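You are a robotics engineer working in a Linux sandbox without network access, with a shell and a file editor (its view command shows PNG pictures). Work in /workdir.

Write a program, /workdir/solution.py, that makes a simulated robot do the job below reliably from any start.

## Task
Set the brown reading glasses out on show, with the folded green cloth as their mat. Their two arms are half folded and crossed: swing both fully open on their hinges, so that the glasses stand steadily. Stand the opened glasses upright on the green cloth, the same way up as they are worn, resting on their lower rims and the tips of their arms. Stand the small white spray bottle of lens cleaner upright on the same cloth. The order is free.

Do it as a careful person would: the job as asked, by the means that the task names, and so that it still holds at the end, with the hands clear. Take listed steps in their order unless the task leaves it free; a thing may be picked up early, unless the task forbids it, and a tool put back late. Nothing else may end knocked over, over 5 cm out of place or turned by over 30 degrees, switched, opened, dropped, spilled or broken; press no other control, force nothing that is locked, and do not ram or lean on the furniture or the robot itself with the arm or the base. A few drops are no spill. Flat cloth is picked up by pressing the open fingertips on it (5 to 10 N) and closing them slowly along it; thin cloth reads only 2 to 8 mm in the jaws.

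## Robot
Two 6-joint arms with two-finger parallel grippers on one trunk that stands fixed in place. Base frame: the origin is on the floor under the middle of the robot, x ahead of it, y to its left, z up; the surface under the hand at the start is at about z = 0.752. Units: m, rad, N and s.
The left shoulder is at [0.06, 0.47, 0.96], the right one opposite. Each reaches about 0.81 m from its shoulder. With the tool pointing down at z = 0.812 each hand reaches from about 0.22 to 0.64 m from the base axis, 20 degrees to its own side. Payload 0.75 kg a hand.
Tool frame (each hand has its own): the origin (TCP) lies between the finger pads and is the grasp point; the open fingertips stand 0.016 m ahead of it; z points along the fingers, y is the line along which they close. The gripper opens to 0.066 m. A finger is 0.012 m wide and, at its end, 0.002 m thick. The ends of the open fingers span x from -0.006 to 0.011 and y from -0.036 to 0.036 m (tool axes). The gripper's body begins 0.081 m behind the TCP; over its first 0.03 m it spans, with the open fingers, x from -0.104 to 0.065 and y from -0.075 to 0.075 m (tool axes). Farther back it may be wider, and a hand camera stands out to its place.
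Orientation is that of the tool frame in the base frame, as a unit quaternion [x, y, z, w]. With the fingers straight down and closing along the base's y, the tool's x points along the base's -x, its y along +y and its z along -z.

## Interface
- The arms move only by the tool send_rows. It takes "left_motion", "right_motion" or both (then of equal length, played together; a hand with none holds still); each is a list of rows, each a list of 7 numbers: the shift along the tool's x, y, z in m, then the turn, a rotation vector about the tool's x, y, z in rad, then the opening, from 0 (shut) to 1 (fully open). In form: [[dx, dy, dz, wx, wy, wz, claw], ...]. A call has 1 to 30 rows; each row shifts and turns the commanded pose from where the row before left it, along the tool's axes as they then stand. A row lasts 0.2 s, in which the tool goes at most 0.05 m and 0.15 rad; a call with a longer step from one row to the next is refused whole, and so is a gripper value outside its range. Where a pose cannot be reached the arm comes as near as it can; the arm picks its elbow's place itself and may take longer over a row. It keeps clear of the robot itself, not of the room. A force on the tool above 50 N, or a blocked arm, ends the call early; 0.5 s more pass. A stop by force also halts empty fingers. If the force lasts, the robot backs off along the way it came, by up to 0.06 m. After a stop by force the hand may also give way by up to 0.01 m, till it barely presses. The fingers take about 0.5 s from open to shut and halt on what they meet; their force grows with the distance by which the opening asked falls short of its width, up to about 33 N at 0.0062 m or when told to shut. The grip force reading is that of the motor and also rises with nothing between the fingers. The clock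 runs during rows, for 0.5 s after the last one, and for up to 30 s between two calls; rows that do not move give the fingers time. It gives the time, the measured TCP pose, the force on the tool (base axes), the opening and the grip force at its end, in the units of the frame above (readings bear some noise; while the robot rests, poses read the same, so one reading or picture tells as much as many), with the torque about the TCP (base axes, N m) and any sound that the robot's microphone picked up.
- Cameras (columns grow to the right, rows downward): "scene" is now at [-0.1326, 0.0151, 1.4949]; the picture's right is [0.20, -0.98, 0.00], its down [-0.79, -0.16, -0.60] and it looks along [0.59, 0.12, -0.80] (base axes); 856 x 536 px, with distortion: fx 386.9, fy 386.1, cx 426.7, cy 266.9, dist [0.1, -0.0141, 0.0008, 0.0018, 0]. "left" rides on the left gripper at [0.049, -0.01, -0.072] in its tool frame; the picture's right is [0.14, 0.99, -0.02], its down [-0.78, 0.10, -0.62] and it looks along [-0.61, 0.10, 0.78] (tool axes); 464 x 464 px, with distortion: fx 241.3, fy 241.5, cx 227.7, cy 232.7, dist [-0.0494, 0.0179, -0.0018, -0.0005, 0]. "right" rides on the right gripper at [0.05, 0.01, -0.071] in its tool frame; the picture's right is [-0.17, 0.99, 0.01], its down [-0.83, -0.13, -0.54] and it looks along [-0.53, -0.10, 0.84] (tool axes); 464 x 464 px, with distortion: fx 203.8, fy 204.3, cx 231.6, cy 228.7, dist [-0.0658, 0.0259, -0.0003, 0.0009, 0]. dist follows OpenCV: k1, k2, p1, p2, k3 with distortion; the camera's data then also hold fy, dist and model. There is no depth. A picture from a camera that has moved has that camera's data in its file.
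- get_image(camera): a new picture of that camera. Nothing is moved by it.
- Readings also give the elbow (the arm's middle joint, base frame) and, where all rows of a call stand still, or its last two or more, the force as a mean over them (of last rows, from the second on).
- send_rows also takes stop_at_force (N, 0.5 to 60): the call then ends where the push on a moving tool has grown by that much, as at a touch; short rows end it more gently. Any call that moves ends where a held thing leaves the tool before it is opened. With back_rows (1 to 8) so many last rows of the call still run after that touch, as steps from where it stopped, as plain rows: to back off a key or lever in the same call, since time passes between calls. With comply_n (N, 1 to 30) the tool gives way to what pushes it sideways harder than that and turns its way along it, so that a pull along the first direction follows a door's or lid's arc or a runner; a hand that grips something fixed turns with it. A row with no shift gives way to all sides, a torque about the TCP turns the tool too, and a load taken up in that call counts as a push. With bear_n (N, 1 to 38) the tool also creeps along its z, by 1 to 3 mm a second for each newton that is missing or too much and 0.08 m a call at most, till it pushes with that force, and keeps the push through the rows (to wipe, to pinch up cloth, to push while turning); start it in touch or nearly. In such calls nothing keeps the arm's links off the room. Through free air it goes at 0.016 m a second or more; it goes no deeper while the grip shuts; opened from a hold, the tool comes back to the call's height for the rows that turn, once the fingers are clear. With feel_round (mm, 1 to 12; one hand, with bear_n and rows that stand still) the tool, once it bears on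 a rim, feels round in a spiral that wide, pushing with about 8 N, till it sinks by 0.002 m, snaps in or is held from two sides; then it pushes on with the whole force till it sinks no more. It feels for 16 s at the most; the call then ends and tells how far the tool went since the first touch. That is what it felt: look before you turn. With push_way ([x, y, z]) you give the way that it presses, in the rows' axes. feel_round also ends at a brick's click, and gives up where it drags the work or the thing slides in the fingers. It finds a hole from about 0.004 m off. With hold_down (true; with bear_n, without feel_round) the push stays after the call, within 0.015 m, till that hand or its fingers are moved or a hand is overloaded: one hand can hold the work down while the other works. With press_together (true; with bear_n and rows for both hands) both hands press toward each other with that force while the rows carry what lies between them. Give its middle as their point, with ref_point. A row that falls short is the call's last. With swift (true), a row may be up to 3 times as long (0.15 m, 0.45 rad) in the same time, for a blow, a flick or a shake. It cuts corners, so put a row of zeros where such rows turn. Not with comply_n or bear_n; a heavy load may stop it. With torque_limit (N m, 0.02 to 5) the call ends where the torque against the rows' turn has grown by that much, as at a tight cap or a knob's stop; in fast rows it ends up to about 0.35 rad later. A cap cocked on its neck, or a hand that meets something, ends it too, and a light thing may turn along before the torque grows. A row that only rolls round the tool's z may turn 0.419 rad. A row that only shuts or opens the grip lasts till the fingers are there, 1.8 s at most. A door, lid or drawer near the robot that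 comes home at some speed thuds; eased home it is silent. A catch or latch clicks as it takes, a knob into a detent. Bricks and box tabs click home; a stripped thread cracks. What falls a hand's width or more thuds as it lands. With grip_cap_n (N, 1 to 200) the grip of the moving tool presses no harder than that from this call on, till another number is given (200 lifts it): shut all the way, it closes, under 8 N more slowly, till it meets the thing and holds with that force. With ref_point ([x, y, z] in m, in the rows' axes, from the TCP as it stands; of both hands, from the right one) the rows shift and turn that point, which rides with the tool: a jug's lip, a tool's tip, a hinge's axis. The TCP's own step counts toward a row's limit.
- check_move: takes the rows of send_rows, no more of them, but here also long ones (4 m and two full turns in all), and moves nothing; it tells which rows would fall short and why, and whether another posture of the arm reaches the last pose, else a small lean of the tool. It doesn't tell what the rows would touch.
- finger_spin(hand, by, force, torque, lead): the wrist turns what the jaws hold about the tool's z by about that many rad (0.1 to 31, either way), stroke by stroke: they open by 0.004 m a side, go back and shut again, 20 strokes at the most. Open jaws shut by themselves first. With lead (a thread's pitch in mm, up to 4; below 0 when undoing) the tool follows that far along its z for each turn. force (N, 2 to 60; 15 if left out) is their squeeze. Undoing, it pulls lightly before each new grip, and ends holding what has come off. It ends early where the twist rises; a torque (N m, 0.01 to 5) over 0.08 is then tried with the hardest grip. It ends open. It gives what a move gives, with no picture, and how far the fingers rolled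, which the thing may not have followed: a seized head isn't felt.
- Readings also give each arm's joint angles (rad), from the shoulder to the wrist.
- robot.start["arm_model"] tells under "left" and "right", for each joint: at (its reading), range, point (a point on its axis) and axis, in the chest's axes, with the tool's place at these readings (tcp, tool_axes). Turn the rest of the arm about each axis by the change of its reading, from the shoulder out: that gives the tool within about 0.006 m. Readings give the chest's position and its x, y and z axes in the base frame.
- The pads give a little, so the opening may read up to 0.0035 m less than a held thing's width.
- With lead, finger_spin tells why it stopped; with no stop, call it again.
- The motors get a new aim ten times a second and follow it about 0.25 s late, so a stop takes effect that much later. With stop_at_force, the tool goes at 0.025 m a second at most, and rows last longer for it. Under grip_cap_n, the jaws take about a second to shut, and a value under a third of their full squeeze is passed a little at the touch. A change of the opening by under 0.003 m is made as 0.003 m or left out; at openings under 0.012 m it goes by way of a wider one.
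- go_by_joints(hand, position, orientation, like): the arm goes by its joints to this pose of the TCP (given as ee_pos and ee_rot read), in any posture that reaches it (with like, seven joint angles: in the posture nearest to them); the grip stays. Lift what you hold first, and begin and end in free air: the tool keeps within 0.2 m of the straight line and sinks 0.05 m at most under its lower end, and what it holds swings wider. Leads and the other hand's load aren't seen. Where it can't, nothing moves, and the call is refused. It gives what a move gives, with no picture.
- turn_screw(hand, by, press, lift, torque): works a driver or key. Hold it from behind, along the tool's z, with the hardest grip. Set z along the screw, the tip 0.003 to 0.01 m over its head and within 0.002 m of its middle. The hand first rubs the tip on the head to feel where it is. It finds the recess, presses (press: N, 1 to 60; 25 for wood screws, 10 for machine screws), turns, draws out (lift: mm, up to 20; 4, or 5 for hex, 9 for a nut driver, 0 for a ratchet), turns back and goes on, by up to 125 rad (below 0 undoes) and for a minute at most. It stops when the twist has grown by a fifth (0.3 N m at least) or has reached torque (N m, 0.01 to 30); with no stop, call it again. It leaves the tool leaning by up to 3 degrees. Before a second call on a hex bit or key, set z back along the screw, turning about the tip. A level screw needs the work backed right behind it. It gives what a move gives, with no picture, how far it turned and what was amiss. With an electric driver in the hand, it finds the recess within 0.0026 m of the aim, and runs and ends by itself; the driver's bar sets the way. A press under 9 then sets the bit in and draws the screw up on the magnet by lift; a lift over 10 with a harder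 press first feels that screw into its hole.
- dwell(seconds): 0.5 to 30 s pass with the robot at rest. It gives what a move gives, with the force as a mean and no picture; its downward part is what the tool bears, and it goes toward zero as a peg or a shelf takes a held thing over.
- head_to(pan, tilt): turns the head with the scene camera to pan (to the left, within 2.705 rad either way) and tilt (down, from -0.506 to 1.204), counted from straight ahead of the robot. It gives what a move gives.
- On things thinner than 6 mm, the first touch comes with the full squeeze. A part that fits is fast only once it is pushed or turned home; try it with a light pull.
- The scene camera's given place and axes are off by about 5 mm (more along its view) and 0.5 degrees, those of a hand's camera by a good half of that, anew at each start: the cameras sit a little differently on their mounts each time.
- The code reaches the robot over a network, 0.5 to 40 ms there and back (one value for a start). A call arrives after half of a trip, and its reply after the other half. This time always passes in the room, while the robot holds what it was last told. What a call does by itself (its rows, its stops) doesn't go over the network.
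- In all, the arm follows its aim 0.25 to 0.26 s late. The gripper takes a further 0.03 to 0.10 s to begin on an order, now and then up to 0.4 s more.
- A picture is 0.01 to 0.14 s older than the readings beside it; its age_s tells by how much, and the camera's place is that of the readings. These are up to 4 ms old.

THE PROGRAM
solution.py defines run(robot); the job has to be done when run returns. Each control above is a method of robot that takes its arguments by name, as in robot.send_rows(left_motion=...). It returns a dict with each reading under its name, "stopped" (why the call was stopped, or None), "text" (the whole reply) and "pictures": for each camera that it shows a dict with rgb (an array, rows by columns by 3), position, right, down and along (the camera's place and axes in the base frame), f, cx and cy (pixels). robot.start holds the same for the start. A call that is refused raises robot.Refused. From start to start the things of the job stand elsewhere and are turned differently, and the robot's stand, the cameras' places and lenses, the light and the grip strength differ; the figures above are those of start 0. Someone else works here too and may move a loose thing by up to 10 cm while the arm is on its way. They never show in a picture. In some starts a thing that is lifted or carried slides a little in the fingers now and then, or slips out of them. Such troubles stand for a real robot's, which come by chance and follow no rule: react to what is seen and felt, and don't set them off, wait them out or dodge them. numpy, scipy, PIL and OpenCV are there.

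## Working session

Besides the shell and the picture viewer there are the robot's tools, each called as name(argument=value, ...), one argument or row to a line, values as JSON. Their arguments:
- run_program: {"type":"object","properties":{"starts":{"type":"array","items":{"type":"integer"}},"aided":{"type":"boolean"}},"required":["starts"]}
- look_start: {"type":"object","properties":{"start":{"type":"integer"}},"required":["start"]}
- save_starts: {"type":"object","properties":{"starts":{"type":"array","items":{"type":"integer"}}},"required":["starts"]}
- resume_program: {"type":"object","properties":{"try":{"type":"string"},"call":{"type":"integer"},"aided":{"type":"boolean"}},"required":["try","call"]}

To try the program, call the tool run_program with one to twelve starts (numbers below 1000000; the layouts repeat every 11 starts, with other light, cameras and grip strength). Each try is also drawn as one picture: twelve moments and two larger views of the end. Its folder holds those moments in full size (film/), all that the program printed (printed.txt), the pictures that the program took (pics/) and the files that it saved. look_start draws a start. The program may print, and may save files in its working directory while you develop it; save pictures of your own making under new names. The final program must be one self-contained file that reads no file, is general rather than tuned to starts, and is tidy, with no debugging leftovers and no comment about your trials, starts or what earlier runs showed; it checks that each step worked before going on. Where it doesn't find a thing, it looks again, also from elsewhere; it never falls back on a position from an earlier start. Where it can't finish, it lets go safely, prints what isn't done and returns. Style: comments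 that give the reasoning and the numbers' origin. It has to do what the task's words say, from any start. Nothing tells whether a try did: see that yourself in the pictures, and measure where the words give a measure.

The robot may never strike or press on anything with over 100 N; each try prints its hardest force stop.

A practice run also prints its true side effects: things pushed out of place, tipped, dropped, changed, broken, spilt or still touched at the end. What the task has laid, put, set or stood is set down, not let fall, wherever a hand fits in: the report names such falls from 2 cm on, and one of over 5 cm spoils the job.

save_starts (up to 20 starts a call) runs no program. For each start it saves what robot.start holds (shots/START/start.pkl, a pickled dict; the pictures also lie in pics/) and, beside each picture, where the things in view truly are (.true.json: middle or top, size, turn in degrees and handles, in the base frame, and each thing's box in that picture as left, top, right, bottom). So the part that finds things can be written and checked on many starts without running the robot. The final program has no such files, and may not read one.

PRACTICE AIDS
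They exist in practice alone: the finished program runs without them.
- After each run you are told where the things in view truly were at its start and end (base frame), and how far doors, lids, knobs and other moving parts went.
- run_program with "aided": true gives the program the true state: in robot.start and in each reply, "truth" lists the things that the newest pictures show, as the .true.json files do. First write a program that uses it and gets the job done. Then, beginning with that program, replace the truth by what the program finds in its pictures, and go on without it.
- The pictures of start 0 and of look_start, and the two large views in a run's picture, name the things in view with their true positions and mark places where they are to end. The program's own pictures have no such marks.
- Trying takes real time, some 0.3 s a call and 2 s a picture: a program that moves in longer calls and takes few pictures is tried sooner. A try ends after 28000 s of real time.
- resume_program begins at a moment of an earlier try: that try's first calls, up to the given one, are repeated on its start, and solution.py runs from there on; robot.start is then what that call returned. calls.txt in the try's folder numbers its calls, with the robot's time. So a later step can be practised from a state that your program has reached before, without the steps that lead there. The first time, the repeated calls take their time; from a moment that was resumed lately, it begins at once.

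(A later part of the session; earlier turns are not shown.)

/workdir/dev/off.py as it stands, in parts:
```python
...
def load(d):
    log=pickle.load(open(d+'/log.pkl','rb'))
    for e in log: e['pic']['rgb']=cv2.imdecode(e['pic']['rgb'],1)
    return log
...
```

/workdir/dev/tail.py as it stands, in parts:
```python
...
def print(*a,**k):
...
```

```bash
cd /workdir && cat dev/p3_see.py | tail -c +29501; cat dev/tail.py; cat dev/ed.py; cat dev/t.py
```

```text
el.
            self.learn_zero(lambda x: (tool_at(hand, self.true_joints(hand, q, x)) - tool_at(hand, q))[:3, 3],
                            [0.005] * 3)

    def __getitem__(self, name):
        return self.x[self.at[name]].copy()

    def __contains__(self, name):
        return name in self.at

    def copy(self):
        return copy.deepcopy(self)

    def restore(self, earlier):
        vars(self).update(vars(earlier.copy()))

    def sigma(self, name):
        return np.sqrt(np.diag(self.cov)[self.at[name]])

    def reset(self, name, mean, sigma, which=slice(None)):
        """Start (some of) a block's numbers afresh."""
        if name not in self.at:
            self.at[name] = np.arange(len(self.x), len(self.x) + len(mean))
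            self.x, self.cov = np.r_[self.x, mean], block_diag(self.cov, np.eye(len(mean)))
        index = self.at[name][which]
        self.cov[index, :] = self.cov[:, index] = 0
        self.x[index], self.cov[index, index] = mean, np.square(sigma)

    def loosen(self, name, sigma):
        """Allow for an unknown change of a block's first numbers."""
        index = self.at[name][:len(sigma)]
        self.cov[index, index] += np.square(sigma)

    def slip(self, name, sigma):
        """Allow for a held thing having slid along the tool's axes and turned about them."""
        index, undo, state = self.at[name][:6], self.holder[name][1], self[name]
        _, slopes = self.linear(lambda six: pose_state(inverse(undo) @ nudge(six) @ undo @ state_pose(state), state),
                                np.zeros(6))
        self.cov[np.ix_(index, index)] += slopes @ np.diag(np.square(sigma)) @ slopes.T

    def linear(self, function, x):
        """Value and derivatives of a function of the filter's numbers."""
        value = np.atleast_1d(function(x))
        return value, np.column_stack([(function(x + step) - value) / 1e-6 for step in 1e-6 * np.eye(len(x))])

    def learn(self, function, information, free):
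        """Take in a measurement of function(x), given as information matrix and vector."""
        x = self.x
        for _ in range(3):
            value, slopes = self.linear(function, x)
            spread = self.cov @ slopes.T
            gain = spread @ np.linalg.inv(np.eye(len(value)) + information @ slopes @ spread)
            x = self.x + gain @ (free - information @ (value + slopes @ (self.x - x)))
        cov = self.cov - gain @ information @ spread.T
        self.x, self.cov = x, (cov + cov.T) / 2

    def learn_zero(self, function, sigma):
        self.learn(function, np.diag(1 / np.square(sigma)), np.zeros(len(sigma)))

    def true_joints(self, hand, q, x=None):
        errors = (self.x if x is None else x)[self.at[hand]]
        # Sag grows with the level lever of what hangs beyond shoulder, elbow and wrist.
        upper, fore = np.sin(q[1] + ELBOW_CRANK), np.sin(q[1] + q[2])
        tool = np.sin(q[1] + q[2]) * np.cos(q[4]) + np.cos(q[1] + q[2]) * np.sin(q[4]) * np.cos(q[3])
        sag = errors[6:] * [upper - 0.7, fore - 1 + tool / 3, tool]
        return q + errors[:6] + [0, sag[0], sag[1], 0, sag[2], 0]

    def correction(self, hand, q, x=None):
        """What turns a pose that is read at the joint angles q into the true one."""
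        return tool_at(hand, self.true_joints(hand, q, x)) @ inverse(tool_at(hand, q))

    def eye(self, view, x=None):
        """The true pose of a picture's camera."""
        x = self.x if x is None else x
        eye = view.given @ nudge(x[self.at[view.camera + " camera"]] + x[self.at["view"]])
        return self.correction(view.camera, view.joints[view.camera], x) @ eye if view.camera in HANDS else eye

    def pose(self, name, arms, x=None):
        """A thing's pose, with the arms as they stand in `arms` (a view or the robot)."""
        pose = state_pose((self.x if x is None else x)[self.at[name]])
        if name in self.holder:
            hand, undo = self.holder[name]
            pose = self.correction(hand, arms.joints[hand], x) @ arms.tools[hand] @ undo @ pose
        return pose

    def hand_over(self, name, arms, hand):
        """From now on the thing rides with this hand, or (None) stays where it is."""
        index, pose = self.at[name][:6], self.pose(name, arms)
        near = pose_state(pose, self[name])
        undo = None if hand is None else inverse(arms.tools[hand])

        def rewritten(x):
            pose = self.pose(name, arms, x)
            if hand is not None:
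                pose = inverse(self.correction(hand, arms.joints[hand], x)) @ pose
            x = x.copy()
            x[index] = pose_state(pose, near)
            return x

        self.x, slopes = self.linear(rewritten, self.x)
        self.cov = slopes @ self.cov @ slopes.T
        self.holder.pop(name, None)
        if hand is not None:
            self.holder[name] = hand, undo

    def begin(self, view):
        """Open a new picture. Play in the joints puts each one a little off the calibration."""
        shift, turn = (0.001, 0.3 * DEG) if view.camera in HANDS else (0.0003, 0.03 * DEG)
        self.reset("view", np.zeros(6), [shift] * 3 + [turn] * 3)
        view.mask_robot(self.eye(view), {hand: self.true_joints(hand, view.joints[hand]) for hand in HANDS})

    def apparent(self, name, view):
        """The function that gives a thing's state as it seems from where the camera is now believed to be."""
        eye = self.eye(view)
        near = pose_state(self.pose(name, view), self[name])
        return lambda x: np.r_[pose_state(eye @ inverse(self.eye(view, x)) @ self.pose(name, view, x), near),
                               x[self.at[name][6:]]]

    def expect(self, name, view):
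        mean, slopes = self.linear(self.apparent(name, view), self.x)
        return mean, slopes @ self.cov @ slopes.T + 1e-10 * np.eye(len(mean))

    def match(self, shape, view):
        """Fit a thing near where it is expected."""
        mean, cov = self.expect(shape.name, view)
        eye = self.eye(view)
        points, _, parts = shape.outline_from(eye, mean)
        return Matcher(shape, view, eye, shape.placed(mean[None], points, parts)[0]).fit(mean, cov)

    def accept(self, shape, view, fit):
        self.learn(self.apparent(shape.name, view), fit.information, fit.free)



# ======== development hooks (not part of the final program)
import pickle as _pk, time as _time, traceback as _tb
def _true_state(T,name):
    if name=='glasses':
        l,r=T['reading glasses left temple'],T['reading glasses right temple']
        a,b=np.array(l['pivot']),np.array(r['pivot']); D=np.linalg.norm(a-b); X=unit(a-b); Z=np.array(l['axis']); Z=unit(Z-X*(Z@X))
        R=np.c_[X,np.cross(Z,X),Z]@rot_x(1.4*DEG)
        return np.r_[pose_state(pose_of((a+b)/2-R@[0,-.3,.231]*D,R),np.zeros(6)),D,l['now']*DEG,r['now']*DEG]
    if name=='bottle':
        b=T['spray bottle']; return np.r_[b['centre'][:2],b['foot_top_z'][0],0,0,b['tilt']*DEG,max(b['size'])/.083]
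    c=T['folded cleaning cloth']; k=np.array(c['corners'])[:,:2]; e1=(k[1]-k[0]+k[2]-k[3])/2; e2=(k[2]-k[1]+k[3]-k[0])/2
    if np.linalg.norm(e1)>np.linalg.norm(e2): e1,e2=e2,e1
    s=(np.linalg.norm(e1)+np.linalg.norm(e2))/(.1486+.167)
    return np.r_[k.mean(0),c['centre'][2]-.01*s,heading(e1),0,0,s]
import builtins as _b
_trace=None; _sb=[]
def print(*a,**k):
    global _trace
    if 'file' in k: return _b.print(*a,**k)
    if _trace is None: _trace=open('trace.txt','w')
    _b.print(*a,file=_trace,flush=True); t=str(a[0])
    if '!!' in t: a=(t,str(a[1])[:260])
    if t.startswith('Setb'):
        _sb.append(1)
        if len(_sb)>5: return
    if not t.startswith((' ','#')) or '!!' in t: _b.print(*([f'@{_spy.n}'] if t.startswith('Setb') else []),*a)
def _f(v,n=1): return '['+' '.join(f'{a:.{n}f}' for a in np.ravel(v))+']'
def _fs(d,n=0):
    d=np.array(d); return _f(np.r_[d[:3]*1e3,wrap(d[3:6])/DEG,d[6]*(1e3 if len(d)>7 else 100),d[7:]/DEG],n)
class _Spy:
    def __init__(s,r): s.r=r; s.start=r.start; s.Refused=r.Refused; s.last=r.start; s.log=[]; s.cmd={}; s.lead=[]; s.truth={}; s.n=0; s.calls=open('moves.txt','w')
    def __getattr__(s,k):
        def call(**kw):
            s.n+=1; rep=getattr(s.r,k)(**kw)
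            if k=='get_image':
                s.truth={t['name']:t for t in rep.get('truth') or []}; c=kw['camera']; B=_job.belief
                s.log.append(dict(cam=c,n=s.n,pic=dict(rep['pictures'][c]),truth=s.truth,belief=(B.x.copy(),B.cov.copy(),dict(B.at),dict(B.holder)),read={k:v for k,v in s.last.items() if k not in('pictures','text','truth')}))
            elif 'left_ee_pos' in rep:
                s.last=rep
                extra=[l for l in rep['text'].split('\n') if not l.startswith(('left_','right_','time_s','chest','head','left joints','right joints','stops so far'))]  
                if extra: print(f'#{s.n} !!',extra)
                for h in HANDS:
                    T=lambda r:pose_of(r[h+'_ee_pos'],Rotation.from_quat(r[h+'_ee_rot']).as_matrix()); c=s.cmd.setdefault(h,T(s.start))
                    for row in kw.get(h+'_motion',[]): c=c@pose_of(row[:3],rot_of(row[3:6]))
                    s.cmd[h]=T(rep) if rep['stopped'] else c
                    if h+'_motion' in kw: s.lead.append((s.n,h,joints_for(h,c),joints_for(h,T(rep))))
                    if h+'_motion' in kw: print(s.n,rep['time_s'],h,len(kw[h+'_motion']),rep[h+'_ee_pos'],rep[h+'_joint angles'],'F',rep[h+'_wrist_force'],'gap',rep[h+'_finger_gap'],rep[h+'_grasp_force'],'other',rep[OTHER[h]+'_finger_gap'],file=s.calls,flush=True)
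            return rep
        return call
def _wrap(cls,name,after=None):
    f=getattr(cls,name,None)
    if f is None: return
    def g(self,*a,**k):
        if after is None: print(f"#{_spy.n} t={_spy.last['time_s']:.0f} {name}",*[getattr(x,'name',x) for x in a if isinstance(x,(str,int,np.integer,Shape))])
        r=f(self,*a,**k)
        if after: after(self,a,r)
        return r
    setattr(cls,name,g)
def _acc(B,a,r):
    sh,v=a[0],a[1]; st=np.r_[pose_state(B.pose(sh.name,v),np.zeros(6)),B[sh.name][6:]]; o='      ok '+_fs(st)
    try:
        t=_true_state(_spy.truth,sh.name); d=st-t
        if sh is CLOTH: d[3]=wrap(2*d[3])/2
        if sh is BOTTLE: d[3]=0
        o+=' err '+_fs(d,1)+(' fold '+_f(t[7:]/DEG) if sh is GLASSES else '')
    except KeyError: pass
    print(o)
def _mat(B,a,f):
    print(f"   #{_spy.n} {a[1].camera[0]}:{a[0].name} sup {f.support():.2f} seen {f.share_seen():.2f} sur {f.surprise:.1f} L{f.likeness:.2f}",_f([f.support(p) for p in np.unique(f.parts)],2),'gaps',_f([a[1].gaps[h]*1e3 for h in HANDS]))
    _spy.log[-1].setdefault('fits',[]).append((a[0].name,f.state,B.eye(a[1]))); _spy.log[-1].setdefault('before',[]).append((B.x.copy(),B.cov.astype('float64'),dict(B.at),dict(B.holder)))
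_wrap(Belief,'accept',_acc); _wrap(Belief,'match',_mat)
_wrap(Lookout,'search',lambda s,a,r: print(f'   #{_spy.n} search',a[0].name,a[1].camera,[f'{f.merit():.2f}/{f.support():.2f}@'+_f(f.state[:2],2)+'L'*int(f.state[5]>1) for f in r[:3]]))
_wrap(Planner,'to_push',lambda s,a,r: print('   push',a[1],f'{r[0]:.2f}',*([] if r[2] is None else [_f(r[1].poses[r[2]][:3,3],2),round(heading(r[1].poses[r[2]][:3,0])/DEG),'z',_f(r[3][:,2],2),'x',_f(r[3][:,0],2),r[4]])))
_wrap(Planner,'to_cloth',lambda s,a,r: print('   cloth',a[1],f'{r[0]:.2f}',_f(a[2][:3,2],2),f'h{r[1].poses[-2][2,3]-s.desk:.3f}'))
_wrap(Planner,'choose_grasp',lambda s,a,r: print('   grasp',r[0],'z',_f(r[1][:3,2],2),'x',_f(r[1][:3,0],2)))
for _n in ('pick_up','open_arm','stand_on_cloth','put_down','free_hands','set_aside','let_go'): _wrap(Job,_n)
_wrap(Lookout,'find')
def run(robot):
    global _spy,_job
    _spy=_Spy(robot); t=_time.process_time()
    try: _job=Job(_spy); _job.run()
    except Exception: print(_tb.format_exc()[-900:])
    try:
        _spy.get_image(camera='scene'); T=_spy.truth; g,c,b=[_true_state(T,n) for n in ('glasses','cloth','bottle')]
        if np.cos(c[3]-_job.belief['cloth'][3])<0: c[3]+=np.pi
        _job.belief.x[_job.belief.at['cloth']]=c
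        print('TRUE feet',_f(_job.planner.on_cloth(apply(state_pose(g),GLASSES.FEET[:,:3]*g[6]))*1e3,0),'z',round((g[2]-c[2])*1e3),'tilt',_f(g[4:6]/DEG,0),'fold',_f(g[7:]/DEG),'bottle tilt',round(b[5]/DEG),'in',round(_job.planner.on_cloth(b[:3])*1e3))
    except Exception: pass
    print('cpu',round(_time.process_time()-t),'desk',round(_job.planner.desk,4),*[_f(_job.belief[h][:6]/DEG) for h in HANDS])
    for e in _spy.log: e['pic']['rgb']=cv2.imencode('.png',e['pic']['rgb'])[1]
    _pk.dump(_spy.lead,open('lead.pkl','wb')); _pk.dump(_spy.log,open('log.pkl','wb'))
def sub(f,a,b):
    s=open(f).read(); assert s.count(a)==1,(f,a,s.count(a)); open(f,'w').write(s.replace(a,b))
def between(f,a,b,new):
    s=open(f).read(); i=s.index(a); j=s.index(b,i); open(f,'w').write(s[:i]+new+s[j:])
KIN,BODY,SEE,ARMS,PLAN,JOB,TAIL=['dev/'+n+'.py' for n in 'p1_kin p2_body p3_see p4_arms p5_plan p6_job tail'.split()]
import sys,re
d,a,b=sys.argv[1],int(sys.argv[2]),int(sys.argv[3]); n=0; out=[]
for l in open(f'runs/{d}/trace.txt'):
    m=re.match(r'\s*#(\d+)',l)
    if m: n=int(m.group(1))
    if a<=n<=b:
        l=re.sub(r' gaps \[(.*?)\]',lambda m:' g'+min(m.group(1).split(),key=float),l.rstrip()).replace(' L1.00','').replace('glasses','gl')
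        if l.startswith('      ok'): out[-1]+=' ok'+l[8:]
        elif len(sys.argv)>4 or not l.startswith(('   cloth','   push')): out.append(l.strip())
print('\n'.join(o[:215] for o in out))
```

```bash
cd /workdir && cat dev/t20.py; ls runs | tail -22 | tr '\n' ' '; ls runs/*/lead.pkl | tr '\n' ' '
```

```text
import pickle,sys,numpy as np; np.set_printoptions(precision=0,suppress=True,linewidth=200)
for d in sys.argv[1:]:
    L=pickle.load(open(f'runs/{d}/lead.pkl','rb'))
    for h in('left','right'):
        c=np.array([l[2] for l in L if l[1]==h]); q=np.array([l[3] for l in L if l[1]==h]); dq=np.diff(q,axis=0); lead=(c-q)[1:]*1e3; ok=q[1:,1]>.5
        print(d,h,*[f"{nm} {np.array([np.median(lead[ok&(s*dq[:,j]>.01),j]) for j in range(6)])} sd {np.array([np.std(lead[ok&(s*dq[:,j]>.01),j]) for j in range(6)])}" for nm,s in(('up',1),('dn',-1))])
015_start9 016_start0 016_start4 016_start9 017_start1 017_start10 017_start2 017_start5 017_start7 017_start8 018_start100 018_start101 018_start102 018_start103 018_start104 018_start105 018_start107 018_start108 018_start109 018_start110 021_start103 021_start7 runs/021_start103/lead.pkl runs/021_start7/lead.pkl 
```

```bash
cd /workdir && python dev/t20.py 021_start103 021_start7; python - <<'E'
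import pickle,numpy as np; np.set_printoptions(precision=0,suppress=True,linewidth=200)
L=pickle.load(open('runs/021_start7/lead.pkl','rb'))
prev={}
for n,h,c,q in L:
    if h in prev and h=='left' and n<70: print(n,np.round(q[1:3],2).tolist(),'dq',(q-prev[h])*1e3,'lead',(c-q)*1e3)
    prev[h]=q
E
```

```text
021_start103 left up [ 2. 10.  4.  2.  3.  2.] sd [ 3. 11.  7.  8.  6.  8.] dn [ -4. -32.  -9.  -2.  -2.  -4.] sd [ 2. 17.  8.  7.  6.  7.]
021_start103 right up [ 1.  8. 12.  3. -1.  4.] sd [4. 2. 4. 6. 6. 7.] dn [ -2. -34.  -2.   0.  -4.   1.] sd [3. 3. 6. 6. 4. 8.]
021_start7 left up [ 0.  9.  9. -4. -3.  2.] sd [5. 6. 9. 4. 8. 5.] dn [ -3. -30.   1. -11.  -8.   1.] sd [ 2. 13.  8.  5.  6.  4.]
021_start7 right up [ 2. 10.  9. -1.  0.  4.] sd [0. 5. 4. 8. 6. 6.] dn [ -3. -29. -10.  -9.  -8.  -1.] sd [ 2.  6. 10.  7.  5.  9.]
5 [-0.26, 2.3] dq [-338.   95.  538. -392. -831.  331.] lead [-10.  22.  -4.   5.  -3. -14.]
7 [-0.35, 1.76] dq [ 349.  -97. -532.  341.  814. -319.] lead [-15.  -9. -15.  17.   9. -23.]
10 [0.8, 0.93] dq [-662. 1159. -836.  335. -538. -193.] lead [ 0.  3.  6. -3. -7. -2.]
12 [-0.36, 1.75] dq [  676. -1160.   826.  -344.   561.   212.] lead [ -6. -14.   9.   7.  -1.  -6.]
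15 [0.31, 1.79] dq [ -418.   666.    33.   134. -1211.  -161.] lead [ -4.  16.   6.  13. -14. -17.]
17 [-0.37, 1.77] dq [ 400. -678.  -15. -122. 1180.  146.] lead [-1. -8. -8.  0.  7. -2.]
30 [0.53, 1.6] dq [ -172.   902.  -174. -1053.  -490.  -614.] lead [ -3.  11.  -2. -11.  -8.   2.]
32 [0.83, 1.08] dq [-232.  296. -516.  388.  201. -827.] lead [-3.  9. -1. -6.  0.  5.]
34 [0.86, 1.1] dq [-28.  28.  15. -14. -45.   6.] lead [-3.  9.  7. -7. -3. -4.]
35 [0.91, 1.07] dq [-30.  52. -26.  -5. -32.  -7.] lead [ -5.   5.   5.  -9. -14.  -3.]
36 [0.88, 1.14] dq [ 85. -27.  65.   1.  28.  93.] lead [12. -2.  6. -2. -5.  3.]
37 [0.88, 1.14] dq [ 7. -4.  2. -4. -2. -1.] lead [ 16. -30.   4.   2.  -4.   4.]
38 [0.87, 1.14] dq [ 8. -7.  3.  2. -1.  3.] lead [ 13. -26.  -3.   5.  -2.   1.]
39 [0.87, 1.14] dq [-0.  1. -2.  2.  2. -1.] lead [ 4.  3. -8.  6. -1. -7.]
40 [0.87, 1.13] dq [-1. -1. -6.  7. -3.  0.] lead [ 1.  7. -7. -1.  2. -7.]
41 [0.79, 1.18] dq [ 34. -85.  45.  13.  67. -24.] lead [  1. -34.  -4.  -2.   1.  -1.]
42 [0.43, 1.63] dq [  98. -357.  453. -149. -258. -739.] lead [  1. -33.  12. -11. -10.  -3.]
45 [0.37, 1.79] dq [  14.  -62.  160. -284.  -13. 3509.] lead [  1. -27.  11. -12.  -3.  11.]
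47 [0.56, 1.64] dq [-159.  189. -151.   83. -222. -483.] lead [-3. 18. -9. -5. -6. -3.]
49 [0.65, 1.58] dq [-28.  92. -60. -14. -22. -18.] lead [ -2.  12.  -5. -10.  -5.   1.]
50 [0.72, 1.53] dq [-35.  65. -52. -13. -33.  -1.] lead [ -2.  17.  -8. -18.  -4.  11.]
51 [0.59, 1.82] dq [-113. -127.  289. -221. -139.  167.] lead [-10. -27.   9. -21.  -3.  14.]
52 [0.57, 1.83] dq [ -8. -19.   9.  -7.  -9.   7.] lead [ -9. -27.   4. -13.   5.   6.]
53 [0.57, 1.82] dq [ -2.   1. -12.  12.  13.  -9.] lead [ -7. -28.  -4. -11.   9.   3.]
54 [0.57, 1.82] dq [ 3. -1.  3. -3. -0.  1.] lead [ -2. -26.  13. -19.  -6.   9.]
55 [0.57, 1.82] dq [  1.   1.   5.  -0. -13.  -1.] lead [ -2. -27.  11. -19.   1.  10.]
56 [0.44, 1.89] dq [ 110. -135.   67.  121.  117.  -54.] lead [  2. -25.  12. -15.   0.  10.]
57 [0.17, 2.08] dq [ 120. -267.  193. -221. -110. -676.] lead [  2. -19.   6. -10.  -3.   2.]
59 [-0.37, 1.77] dq [ 334. -541. -317. 1344.  989. -312.] lead [ -8. -10.  -9.  14.  -1. -14.]
61 [0.16, 2.17] dq [  185.   529.   400. -1063.  -469.   162.] lead [ 6. 11. 10.  1. -6.  1.]
69 [0.18, 2.22] dq [  7.  27.  51. -32. -16.  94.] lead [ 5. 10. 12.  6. -4.  1.]
```

```bash
cd /workdir && cat runs/*/trace.txt | grep -h '!!' | sed 's/^#[0-9]* //; s/[0-9.]\+/N/g' | cut -c1-420 | sort | uniq -c | sort -rn | head -12; cat dev/sim.py
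```

```text
    276 !! ['stops so far: N, the hardest at N N']
     12 !! ["left hand out of reach, approached as far as the arm can: row N (row N: the arm would meet the robot's body; short by N m and N rad)"]
      2 !! ['heard: thud']
      1 !! ['stops so far: N, the hardest at N N', 'stopped in row N (right hand): the force on the tool passed its limit at N N (the readings are from after the stop); the commanded pose is now the measured one']
      1 !! ['stopped in row N (right hand): the held thing left the tool; the commanded pose is now the measured one']
      1 !! ['right hand out of reach, approached as far as the arm can: row N (row N: joint N at its end (N is at the shoulder); short by N m and N rad)', 'stops so far: N, the hardest at N N']
      1 !! ['left hand out of reach, approached as far as the arm can: row N (row N: joint N at its end (N is at the shoulder); short by N m and N rad)']
# kinematic dry run of the job on saved starts: sim.py [v] [rSEED] starts... (or half index h0/h1)
exec(open('dev/off.py').read()); np.set_printoptions(precision=2); import builtins
args=sys.argv[1:]; V='v' in args; seed=[int(a[1:]) for a in args if a[0]=='r']
N=[int(a) for a in args if a.isdigit()]
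if not N:
    seen=set()
    for n in SHOTS:
        k=tuple((true_state(shot(n)[1],'cloth')[:2]*50).round())
        if k not in seen: seen.add(k); N.append(n)
    N=N[int([a for a in args if a[0]=='h'][0][1])::2]
class R: Refused=Exception
class F:
    likeness=1
    def share_seen(s,p=None): return 1
def play(A,hand,path,opening=None):
    if opening is not None: A.opening[hand]=A.gaps[hand]=opening
    P=J.planner; tools=np.array([tool_at(hand,q) for q in path]); b=arm_balls(hand,tools,A.gaps[hand]); x,y,z,r=np.moveaxis(b,-1,0)
    S['rows']+=len(path); note('plate',block_gap(b,x-PLATFORM_EDGE,z-PLATFORM_TOP).min()); note('arms',ball_gap(b,P.arm_now(OTHER[hand])).min()); note('room',joint_room(np.array(path)).min())
    for sh in (GLASSES,BOTTLE):
        if A.belief.holder.get(sh.name,[0])[0]==hand: b=np.concatenate([b,moved_balls(tools@inverse(P.hold_of(sh,hand)),sh.balls(A.belief[sh.name]))],axis=1)
    for t in CL:
        l=abs((b[...,:3]-t['centre'])@rot_z(t['yaw']*DEG))-np.array(t['size'])/2; note('clutter',block_gap(b,*np.moveaxis(l,-1,0)).min(),t['name'][:5])
    A.joints=dict(A.joints); A.tools=dict(A.tools); A.joints[hand]=np.array(path[-1]); A.tools[hand]=tools[-1]
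def note(k,v,w=''):
    if v<S.get(k,(9,))[0]: S[k]=(v,(log or [''])[-1]+w)
def grip(A,hand,o,**k): A.opening[hand]=A.gaps[hand]=float(o[-1])
Arms.play=play; Arms.grip=grip; Arms.picture=lambda A,c:1; Lookout.see=lambda *a,**k:F(); Lookout.glimpse=lambda *a:True; Job.check_hold=lambda *a:None
Arms.allows=lambda A,hand,poses:True
def wrapf(name,tag):
    f=getattr(Job,name)
    def g(s,*a,**k):
        log.append(tag(*a)); r=f(s,*a,**k)
        if name=='open_arm':
            if r: s.belief.reset('glasses',0,.01,6+a[0])
            else: log[-1]+='x'
        if name=='pick_up': log[-1]+=r[0]
        return r
    setattr(Job,name,g)
wrapf('pick_up',lambda sh,*a:sh.name[0].upper()); wrapf('open_arm',lambda p,*a:f'o{p}'); wrapf('set_aside',lambda *a:'aside'); wrapf('stand_on_cloth',lambda *a:'c')
for nm in('to_push','to_cloth'):
    def mk(f):
        def g(s,*a):
            r=f(s,*a)
            if log[-1][0] in 'oc': log[-1]+=f'({r[0]:.1f})'
            return r
        return g
    setattr(Planner,nm,mk(getattr(Planner,nm)))
def setup(n,sd=None):
    global J,S,log,CL
    s,T=shot(n); R.start=s; J=Job(R); B=J.belief; S={'rows':0}; log=[]; B.cov*=1e-6
    for h in HANDS: J.arms.tools[h]=tool_at(h,J.arms.joints[h])
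    CL=[t for k,t in T.items() if 'size' in t and 'yaw' in t and not any(w in k for w in('reading','spray','cloth','cord'))]
    for sh in THINGS: t=true_state(T,sh.name); B.reset(sh.name,t,np.full(len(t),1e-4))
    B.reset('desk',[B['bottle'][2]],[1e-5]); J.lookout.lost.clear()
    for sh in(GLASSES,BOTTLE): J.planner.found_at[sh]=J.lookout.middle(sh)[:2]
    if sd is not None:
        rng=np.random.default_rng(sd*1000+n); sh=(GLASSES,BOTTLE,GLASSES)[sd%3]; x0=B.x.copy()
        for _ in range(99):
            B.x=x0.copy(); a=rng.uniform(0,7); B.x[B.at[sh.name][[0,1,3]]]+=np.r_[rng.uniform(.03,.1)*np.r_[np.cos(a),np.sin(a)],rng.uniform(-.6,.6)]
            b=J.planner.thing_balls(but=(BOTTLE if sh is GLASSES else GLASSES))
            if ball_gap(b,J.planner.thing_balls(but=sh))>.03 and all(block_gap(b,*(abs((b[:,:3]-t['centre'])@rot_z(t['yaw']*DEG))-np.array(t['size'])/2).T)>.02 for t in CL) and min(np.linalg.norm((B[sh.name][:2]-SHOULDER[h][:2])) for h in HANDS)<.69: break
        else: B.x=x0
if 'lib' not in args:
  for n in N:
   for sd in seed or [None]:
    setup(n,sd); t0=time.time(); end='STUCK'
    for _ in range(9):
        try:
            if J.next_step(): end='ok'; break
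        except Setback as e: end='SETBACK '+str(e); break
    warn=[f'{k} {S[k][0]*1e3:.0f}@{S[k][1]}' for k,l in(('plate',.008),('arms',.005),('clutter',.012),('room',-.001)) if S.get(k,(9,))[0]<l]
    if V or warn or end!='ok' or len(log)>10: print(n,*([] if sd is None else [f'r{sd}']),end,*log[:15],'|',*warn,flush=True)
```

```bash
cd /workdir && for d in runs/017_* runs/018_* runs/021_*; do echo -n "$(basename $d): "; grep -A1 'open_arm' $d/trace.txt | grep '   push' | awk '{printf "%s ", $3}'; echo -n ' | '; grep -A1 'stand_on_cloth' $d/trace.txt | grep '   cloth' | awk '{printf "%s ", $3}' | cut -c1-60; echo; done | grep -v '^$'; python dev/t.py 018_start105 20 110 all | grep -v '^cloth' | cut -c1-170 | head -50
```

```text
017_start1: 0.89 0.42  | inf 0.34 2.07 
017_start10: 0.99 0.48  | 0.32 0.81 
017_start2: 4.28 1.07  | 0.07 0.69 
017_start5: 3.74 0.45 1.05  | 0.26 1.45 
017_start7: 1.76 0.57  | 2.71 0.21 0.73 
017_start8: 3.70 0.67 1.16 0.28 0.27  | 0.03 0.42 0.02 0.37 
018_start100: 0.83 0.55  | 
018_start101: 4.25 1.09  | 0.11 0.01 0.25 0.28 0.33 0.71 
018_start102: 3.36 1.03 0.54  | 1.52 0.56 
018_start103: 2.44 0.64  | 1.08 
018_start104:  | 
018_start105: 2.82 1.44 4.12 4.07 3.95 2.66 4.11 4.08 3.74  | 
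018_start107: 3.99 1.16  | 0.05 0.65 
018_start108: 3.52 0.88 0.29 0.27  | 1.05 0.71 0.41 0.50 
018_start109: 1.25 0.59  | inf inf inf inf inf inf inf inf inf inf inf inf inf inf inf 
018_start110: 4.00 1.12  | 1.13 
021_start103: 2.74 0.87 1.18  | 0.20 0.57 
021_start7: 1.63 0.59  | 3.63 0.21 0.60 
#20 l:bottle sup 0.35 seen 1.00 sur 6.1 L0.93 [0.48 0.15 0.41] g66.0
#22 l:bottle sup 0.24 seen 1.00 sur 1.0 L0.85 [0.23 0.19 0.31] g66.0 ok [656 151 785 -169 0 -0 87] err [21.5 -470.2 -13.0 0.0 0.2 -0.0 -19.9]
#24 l:bottle sup 0.25 seen 1.00 sur 2.0 L0.79 [0.18 0.29 0.28] g66.0
#26 l:bottle sup 0.26 seen 1.00 sur 1.7 L0.79 [0.18 0.34 0.19] g66.0
#29 search bottle scene ['0.73/0.50@[0.85 -0.34]', '0.71/0.57@[0.65 0.16]', '0.69/0.53@[0.58 0.14]'] ok [852 -338 797 159 0 -0 105] err [217.9 -958.9 -0.9 0.0 0.0 -0.0 -2
#31 r:bottle sup 0.67 seen 1.00 sur 3.0 L0.00 [0.76 0.62 0.46] g66.0
#33 r:bottle sup 0.46 seen 1.00 sur 2.6 L0.76 [0.20 0.67 0.47] g66.0 ok [844 -326 801 156 0 0 104] err [210.3 -947.4 2.7 0.0 0.1 0.1 -2.9]
#33 t=73 pick_up gl 1
push left 2.95 [0.45 0.09 0.84] 135 z [0.56 -0.56 -0.62] x [-0.60 0.24 -0.76] 0.5
push left 4.48 [0.45 0.09 0.84] 120 z [0.00 -0.79 -0.62] x [-0.50 -0.53 0.68] 0.5
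push left 4.47 [0.39 0.15 0.84] 180 z [0.00 -0.79 -0.62] x [-0.50 -0.53 0.68] 0.5
push left 2.95 [0.45 0.09 0.84] 135 z [0.56 -0.56 -0.62] x [-0.60 0.24 -0.76] 0.5
push left 2.59 [0.42 0.12 0.84] 120 z [0.68 -0.39 -0.62] x [-0.39 0.52 -0.76] 0.5
push left 2.69 [0.51 0.06 0.84] 120 z [0.56 -0.56 -0.62] x [-0.60 0.24 -0.76] 0.5
push left inf
push left inf
grasp left z [-0.59 0.00 -0.81] x [-0.81 0.00 0.59]
#37 l:gl sup 0.55 seen 0.93 sur 2.7 [0.48 0.53 0.61] g66.0 ok [616 409 799 157 0 0 137 35 39] err [-1.3 1.9 0.7 -0.4 0.2 0.1 -2.6 0.2 -0.5] fold [34.3 40.0]
#39 l:gl sup 0.57 seen 0.92 sur 1.3 [0.49 0.62 0.64] g66.0 ok [617 410 799 157 0 0 137 35 39] err [-0.3 3.0 0.7 -0.5 0.2 0.1 -2.0 0.4 -0.5] fold [34.3 40.0]
#42 l:gl sup 0.65 seen 0.72 sur 1.5 [0.61 0.65 0.64] g26.0
#45 l:gl sup 0.63 seen 0.53 sur 2.6 [0.59 0.48 0.63] g3.1
#45 t=100 open_arm 1 left
push left 2.82 [0.51 0.06 0.83] 120 z [0.56 -0.56 -0.62] x [-0.60 0.24 -0.76] 0.5
#48 r:gl sup 0.35 seen 0.68 sur 2.5 [0.15 0.30 0.51] g3.1
#50 r:gl sup 0.54 seen 0.94 sur 3.9 [0.48 0.55 0.57] g3.1 ok [514 67 844 118 -3 9 139 35 40] err [-3.8 8.9 3.9 -8.1 -2.7 6.0 -0.8 0.9 -7.5] fold [34.1 47.4]
#52 r:gl sup 0.41 seen 0.86 sur 3.1 [0.47 0.26 0.42] g0.0 ok [516 63 841 120 -1 11 139 35 40] err [-1.8 4.9 0.4 -6.4 -1.2 7.6 -0.1 0.8 -7.4] fold [34.1 47.4]
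Setback: the right hand fell short of its aim
#60 t=133 free_hands
#63 r:gl sup 0.34 seen 0.66 sur 3.4 [0.41 0.05 0.44] g3.0
#65 r:gl sup 0.31 seen 0.85 sur 2.0 [0.28 0.48 0.14] g3.0
#65 t=142 let_go gl left
#69 t=149 find gl
#72 search gl left ['0.86/0.59@[0.51 0.06]', '0.67/0.44@[0.49 0.09]', '0.67/0.48@[0.51 0.06]'] ok [519 57 798 110 -0 2 139 71 50] err [11.1 -11.3 0.7 -0.9 -0.4 2.3 -0.3 7
#74 l:gl sup 0.54 seen 0.98 sur 2.2 [0.51 0.56 0.51] g65.7 ok [518 58 799 110 -0 2 139 71 50] err [9.6 -9.9 1.3 -1.3 -0.4 2.6 -0.2 70.6 2.3] fold [0.1 47.4]
#74 t=160 pick_up gl 2
push left 2.08 [0.51 0.03 0.84] 105 z [0.68 -0.39 -0.62] x [0.39 -0.52 0.76] 0.74
push left 2.08 [0.51 0.03 0.84] 105 z [0.68 -0.39 -0.62] x [0.39 -0.52 0.76] 0.74
push left 1.18 [0.51 0.03 0.84] 120 z [0.50 -0.50 -0.71] x [-0.50 0.50 -0.71] 0.74
push left 1.33 [0.51 0.03 0.84] 105 z [0.61 -0.35 -0.71] x [0.46 -0.57 0.68] 0.74
push left inf
push left inf
grasp left z [-0.72 0.00 -0.69] x [-0.69 0.00 0.72]
#76 l:gl sup 0.53 seen 1.00 sur 1.4 [0.52 0.52 0.49] g65.7 ok [518 58 799 110 -0 2 139 71 50] err [9.3 -9.7 1.6 -1.4 -0.5 2.8 -0.1 70.7 2.4] fold [0.1 47.4]
#78 l:gl sup 0.36 seen 0.93 sur 2.1 [0.21 0.41 0.61] g65.7
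Setback: the gl: not where expected
#78 t=168 free_hands
#79 t=170 find gl
#81 search gl left ['0.75/0.50@[0.51 0.06]', '0.75/0.50@[0.51 0.06]', '0.74/0.49@[0.51 0.06]'] ok [520 65 802 105 -0 1 140 73 49] err [12.0 -3.3 4.3 -5.6 -0.0 1.8 0.4 72.
#83 l:gl sup 0.47 seen 1.00 sur 3.6 [0.45 0.44 0.51] g65.7 ok [519 65 802 106 0 1 140 72 49] err [11.2 -3.1 4.3 -5.0 0.1 1.7 0.3 72.1 1.5] fold [0.1 47.4]
#83 t=175 pick_up gl 2
```

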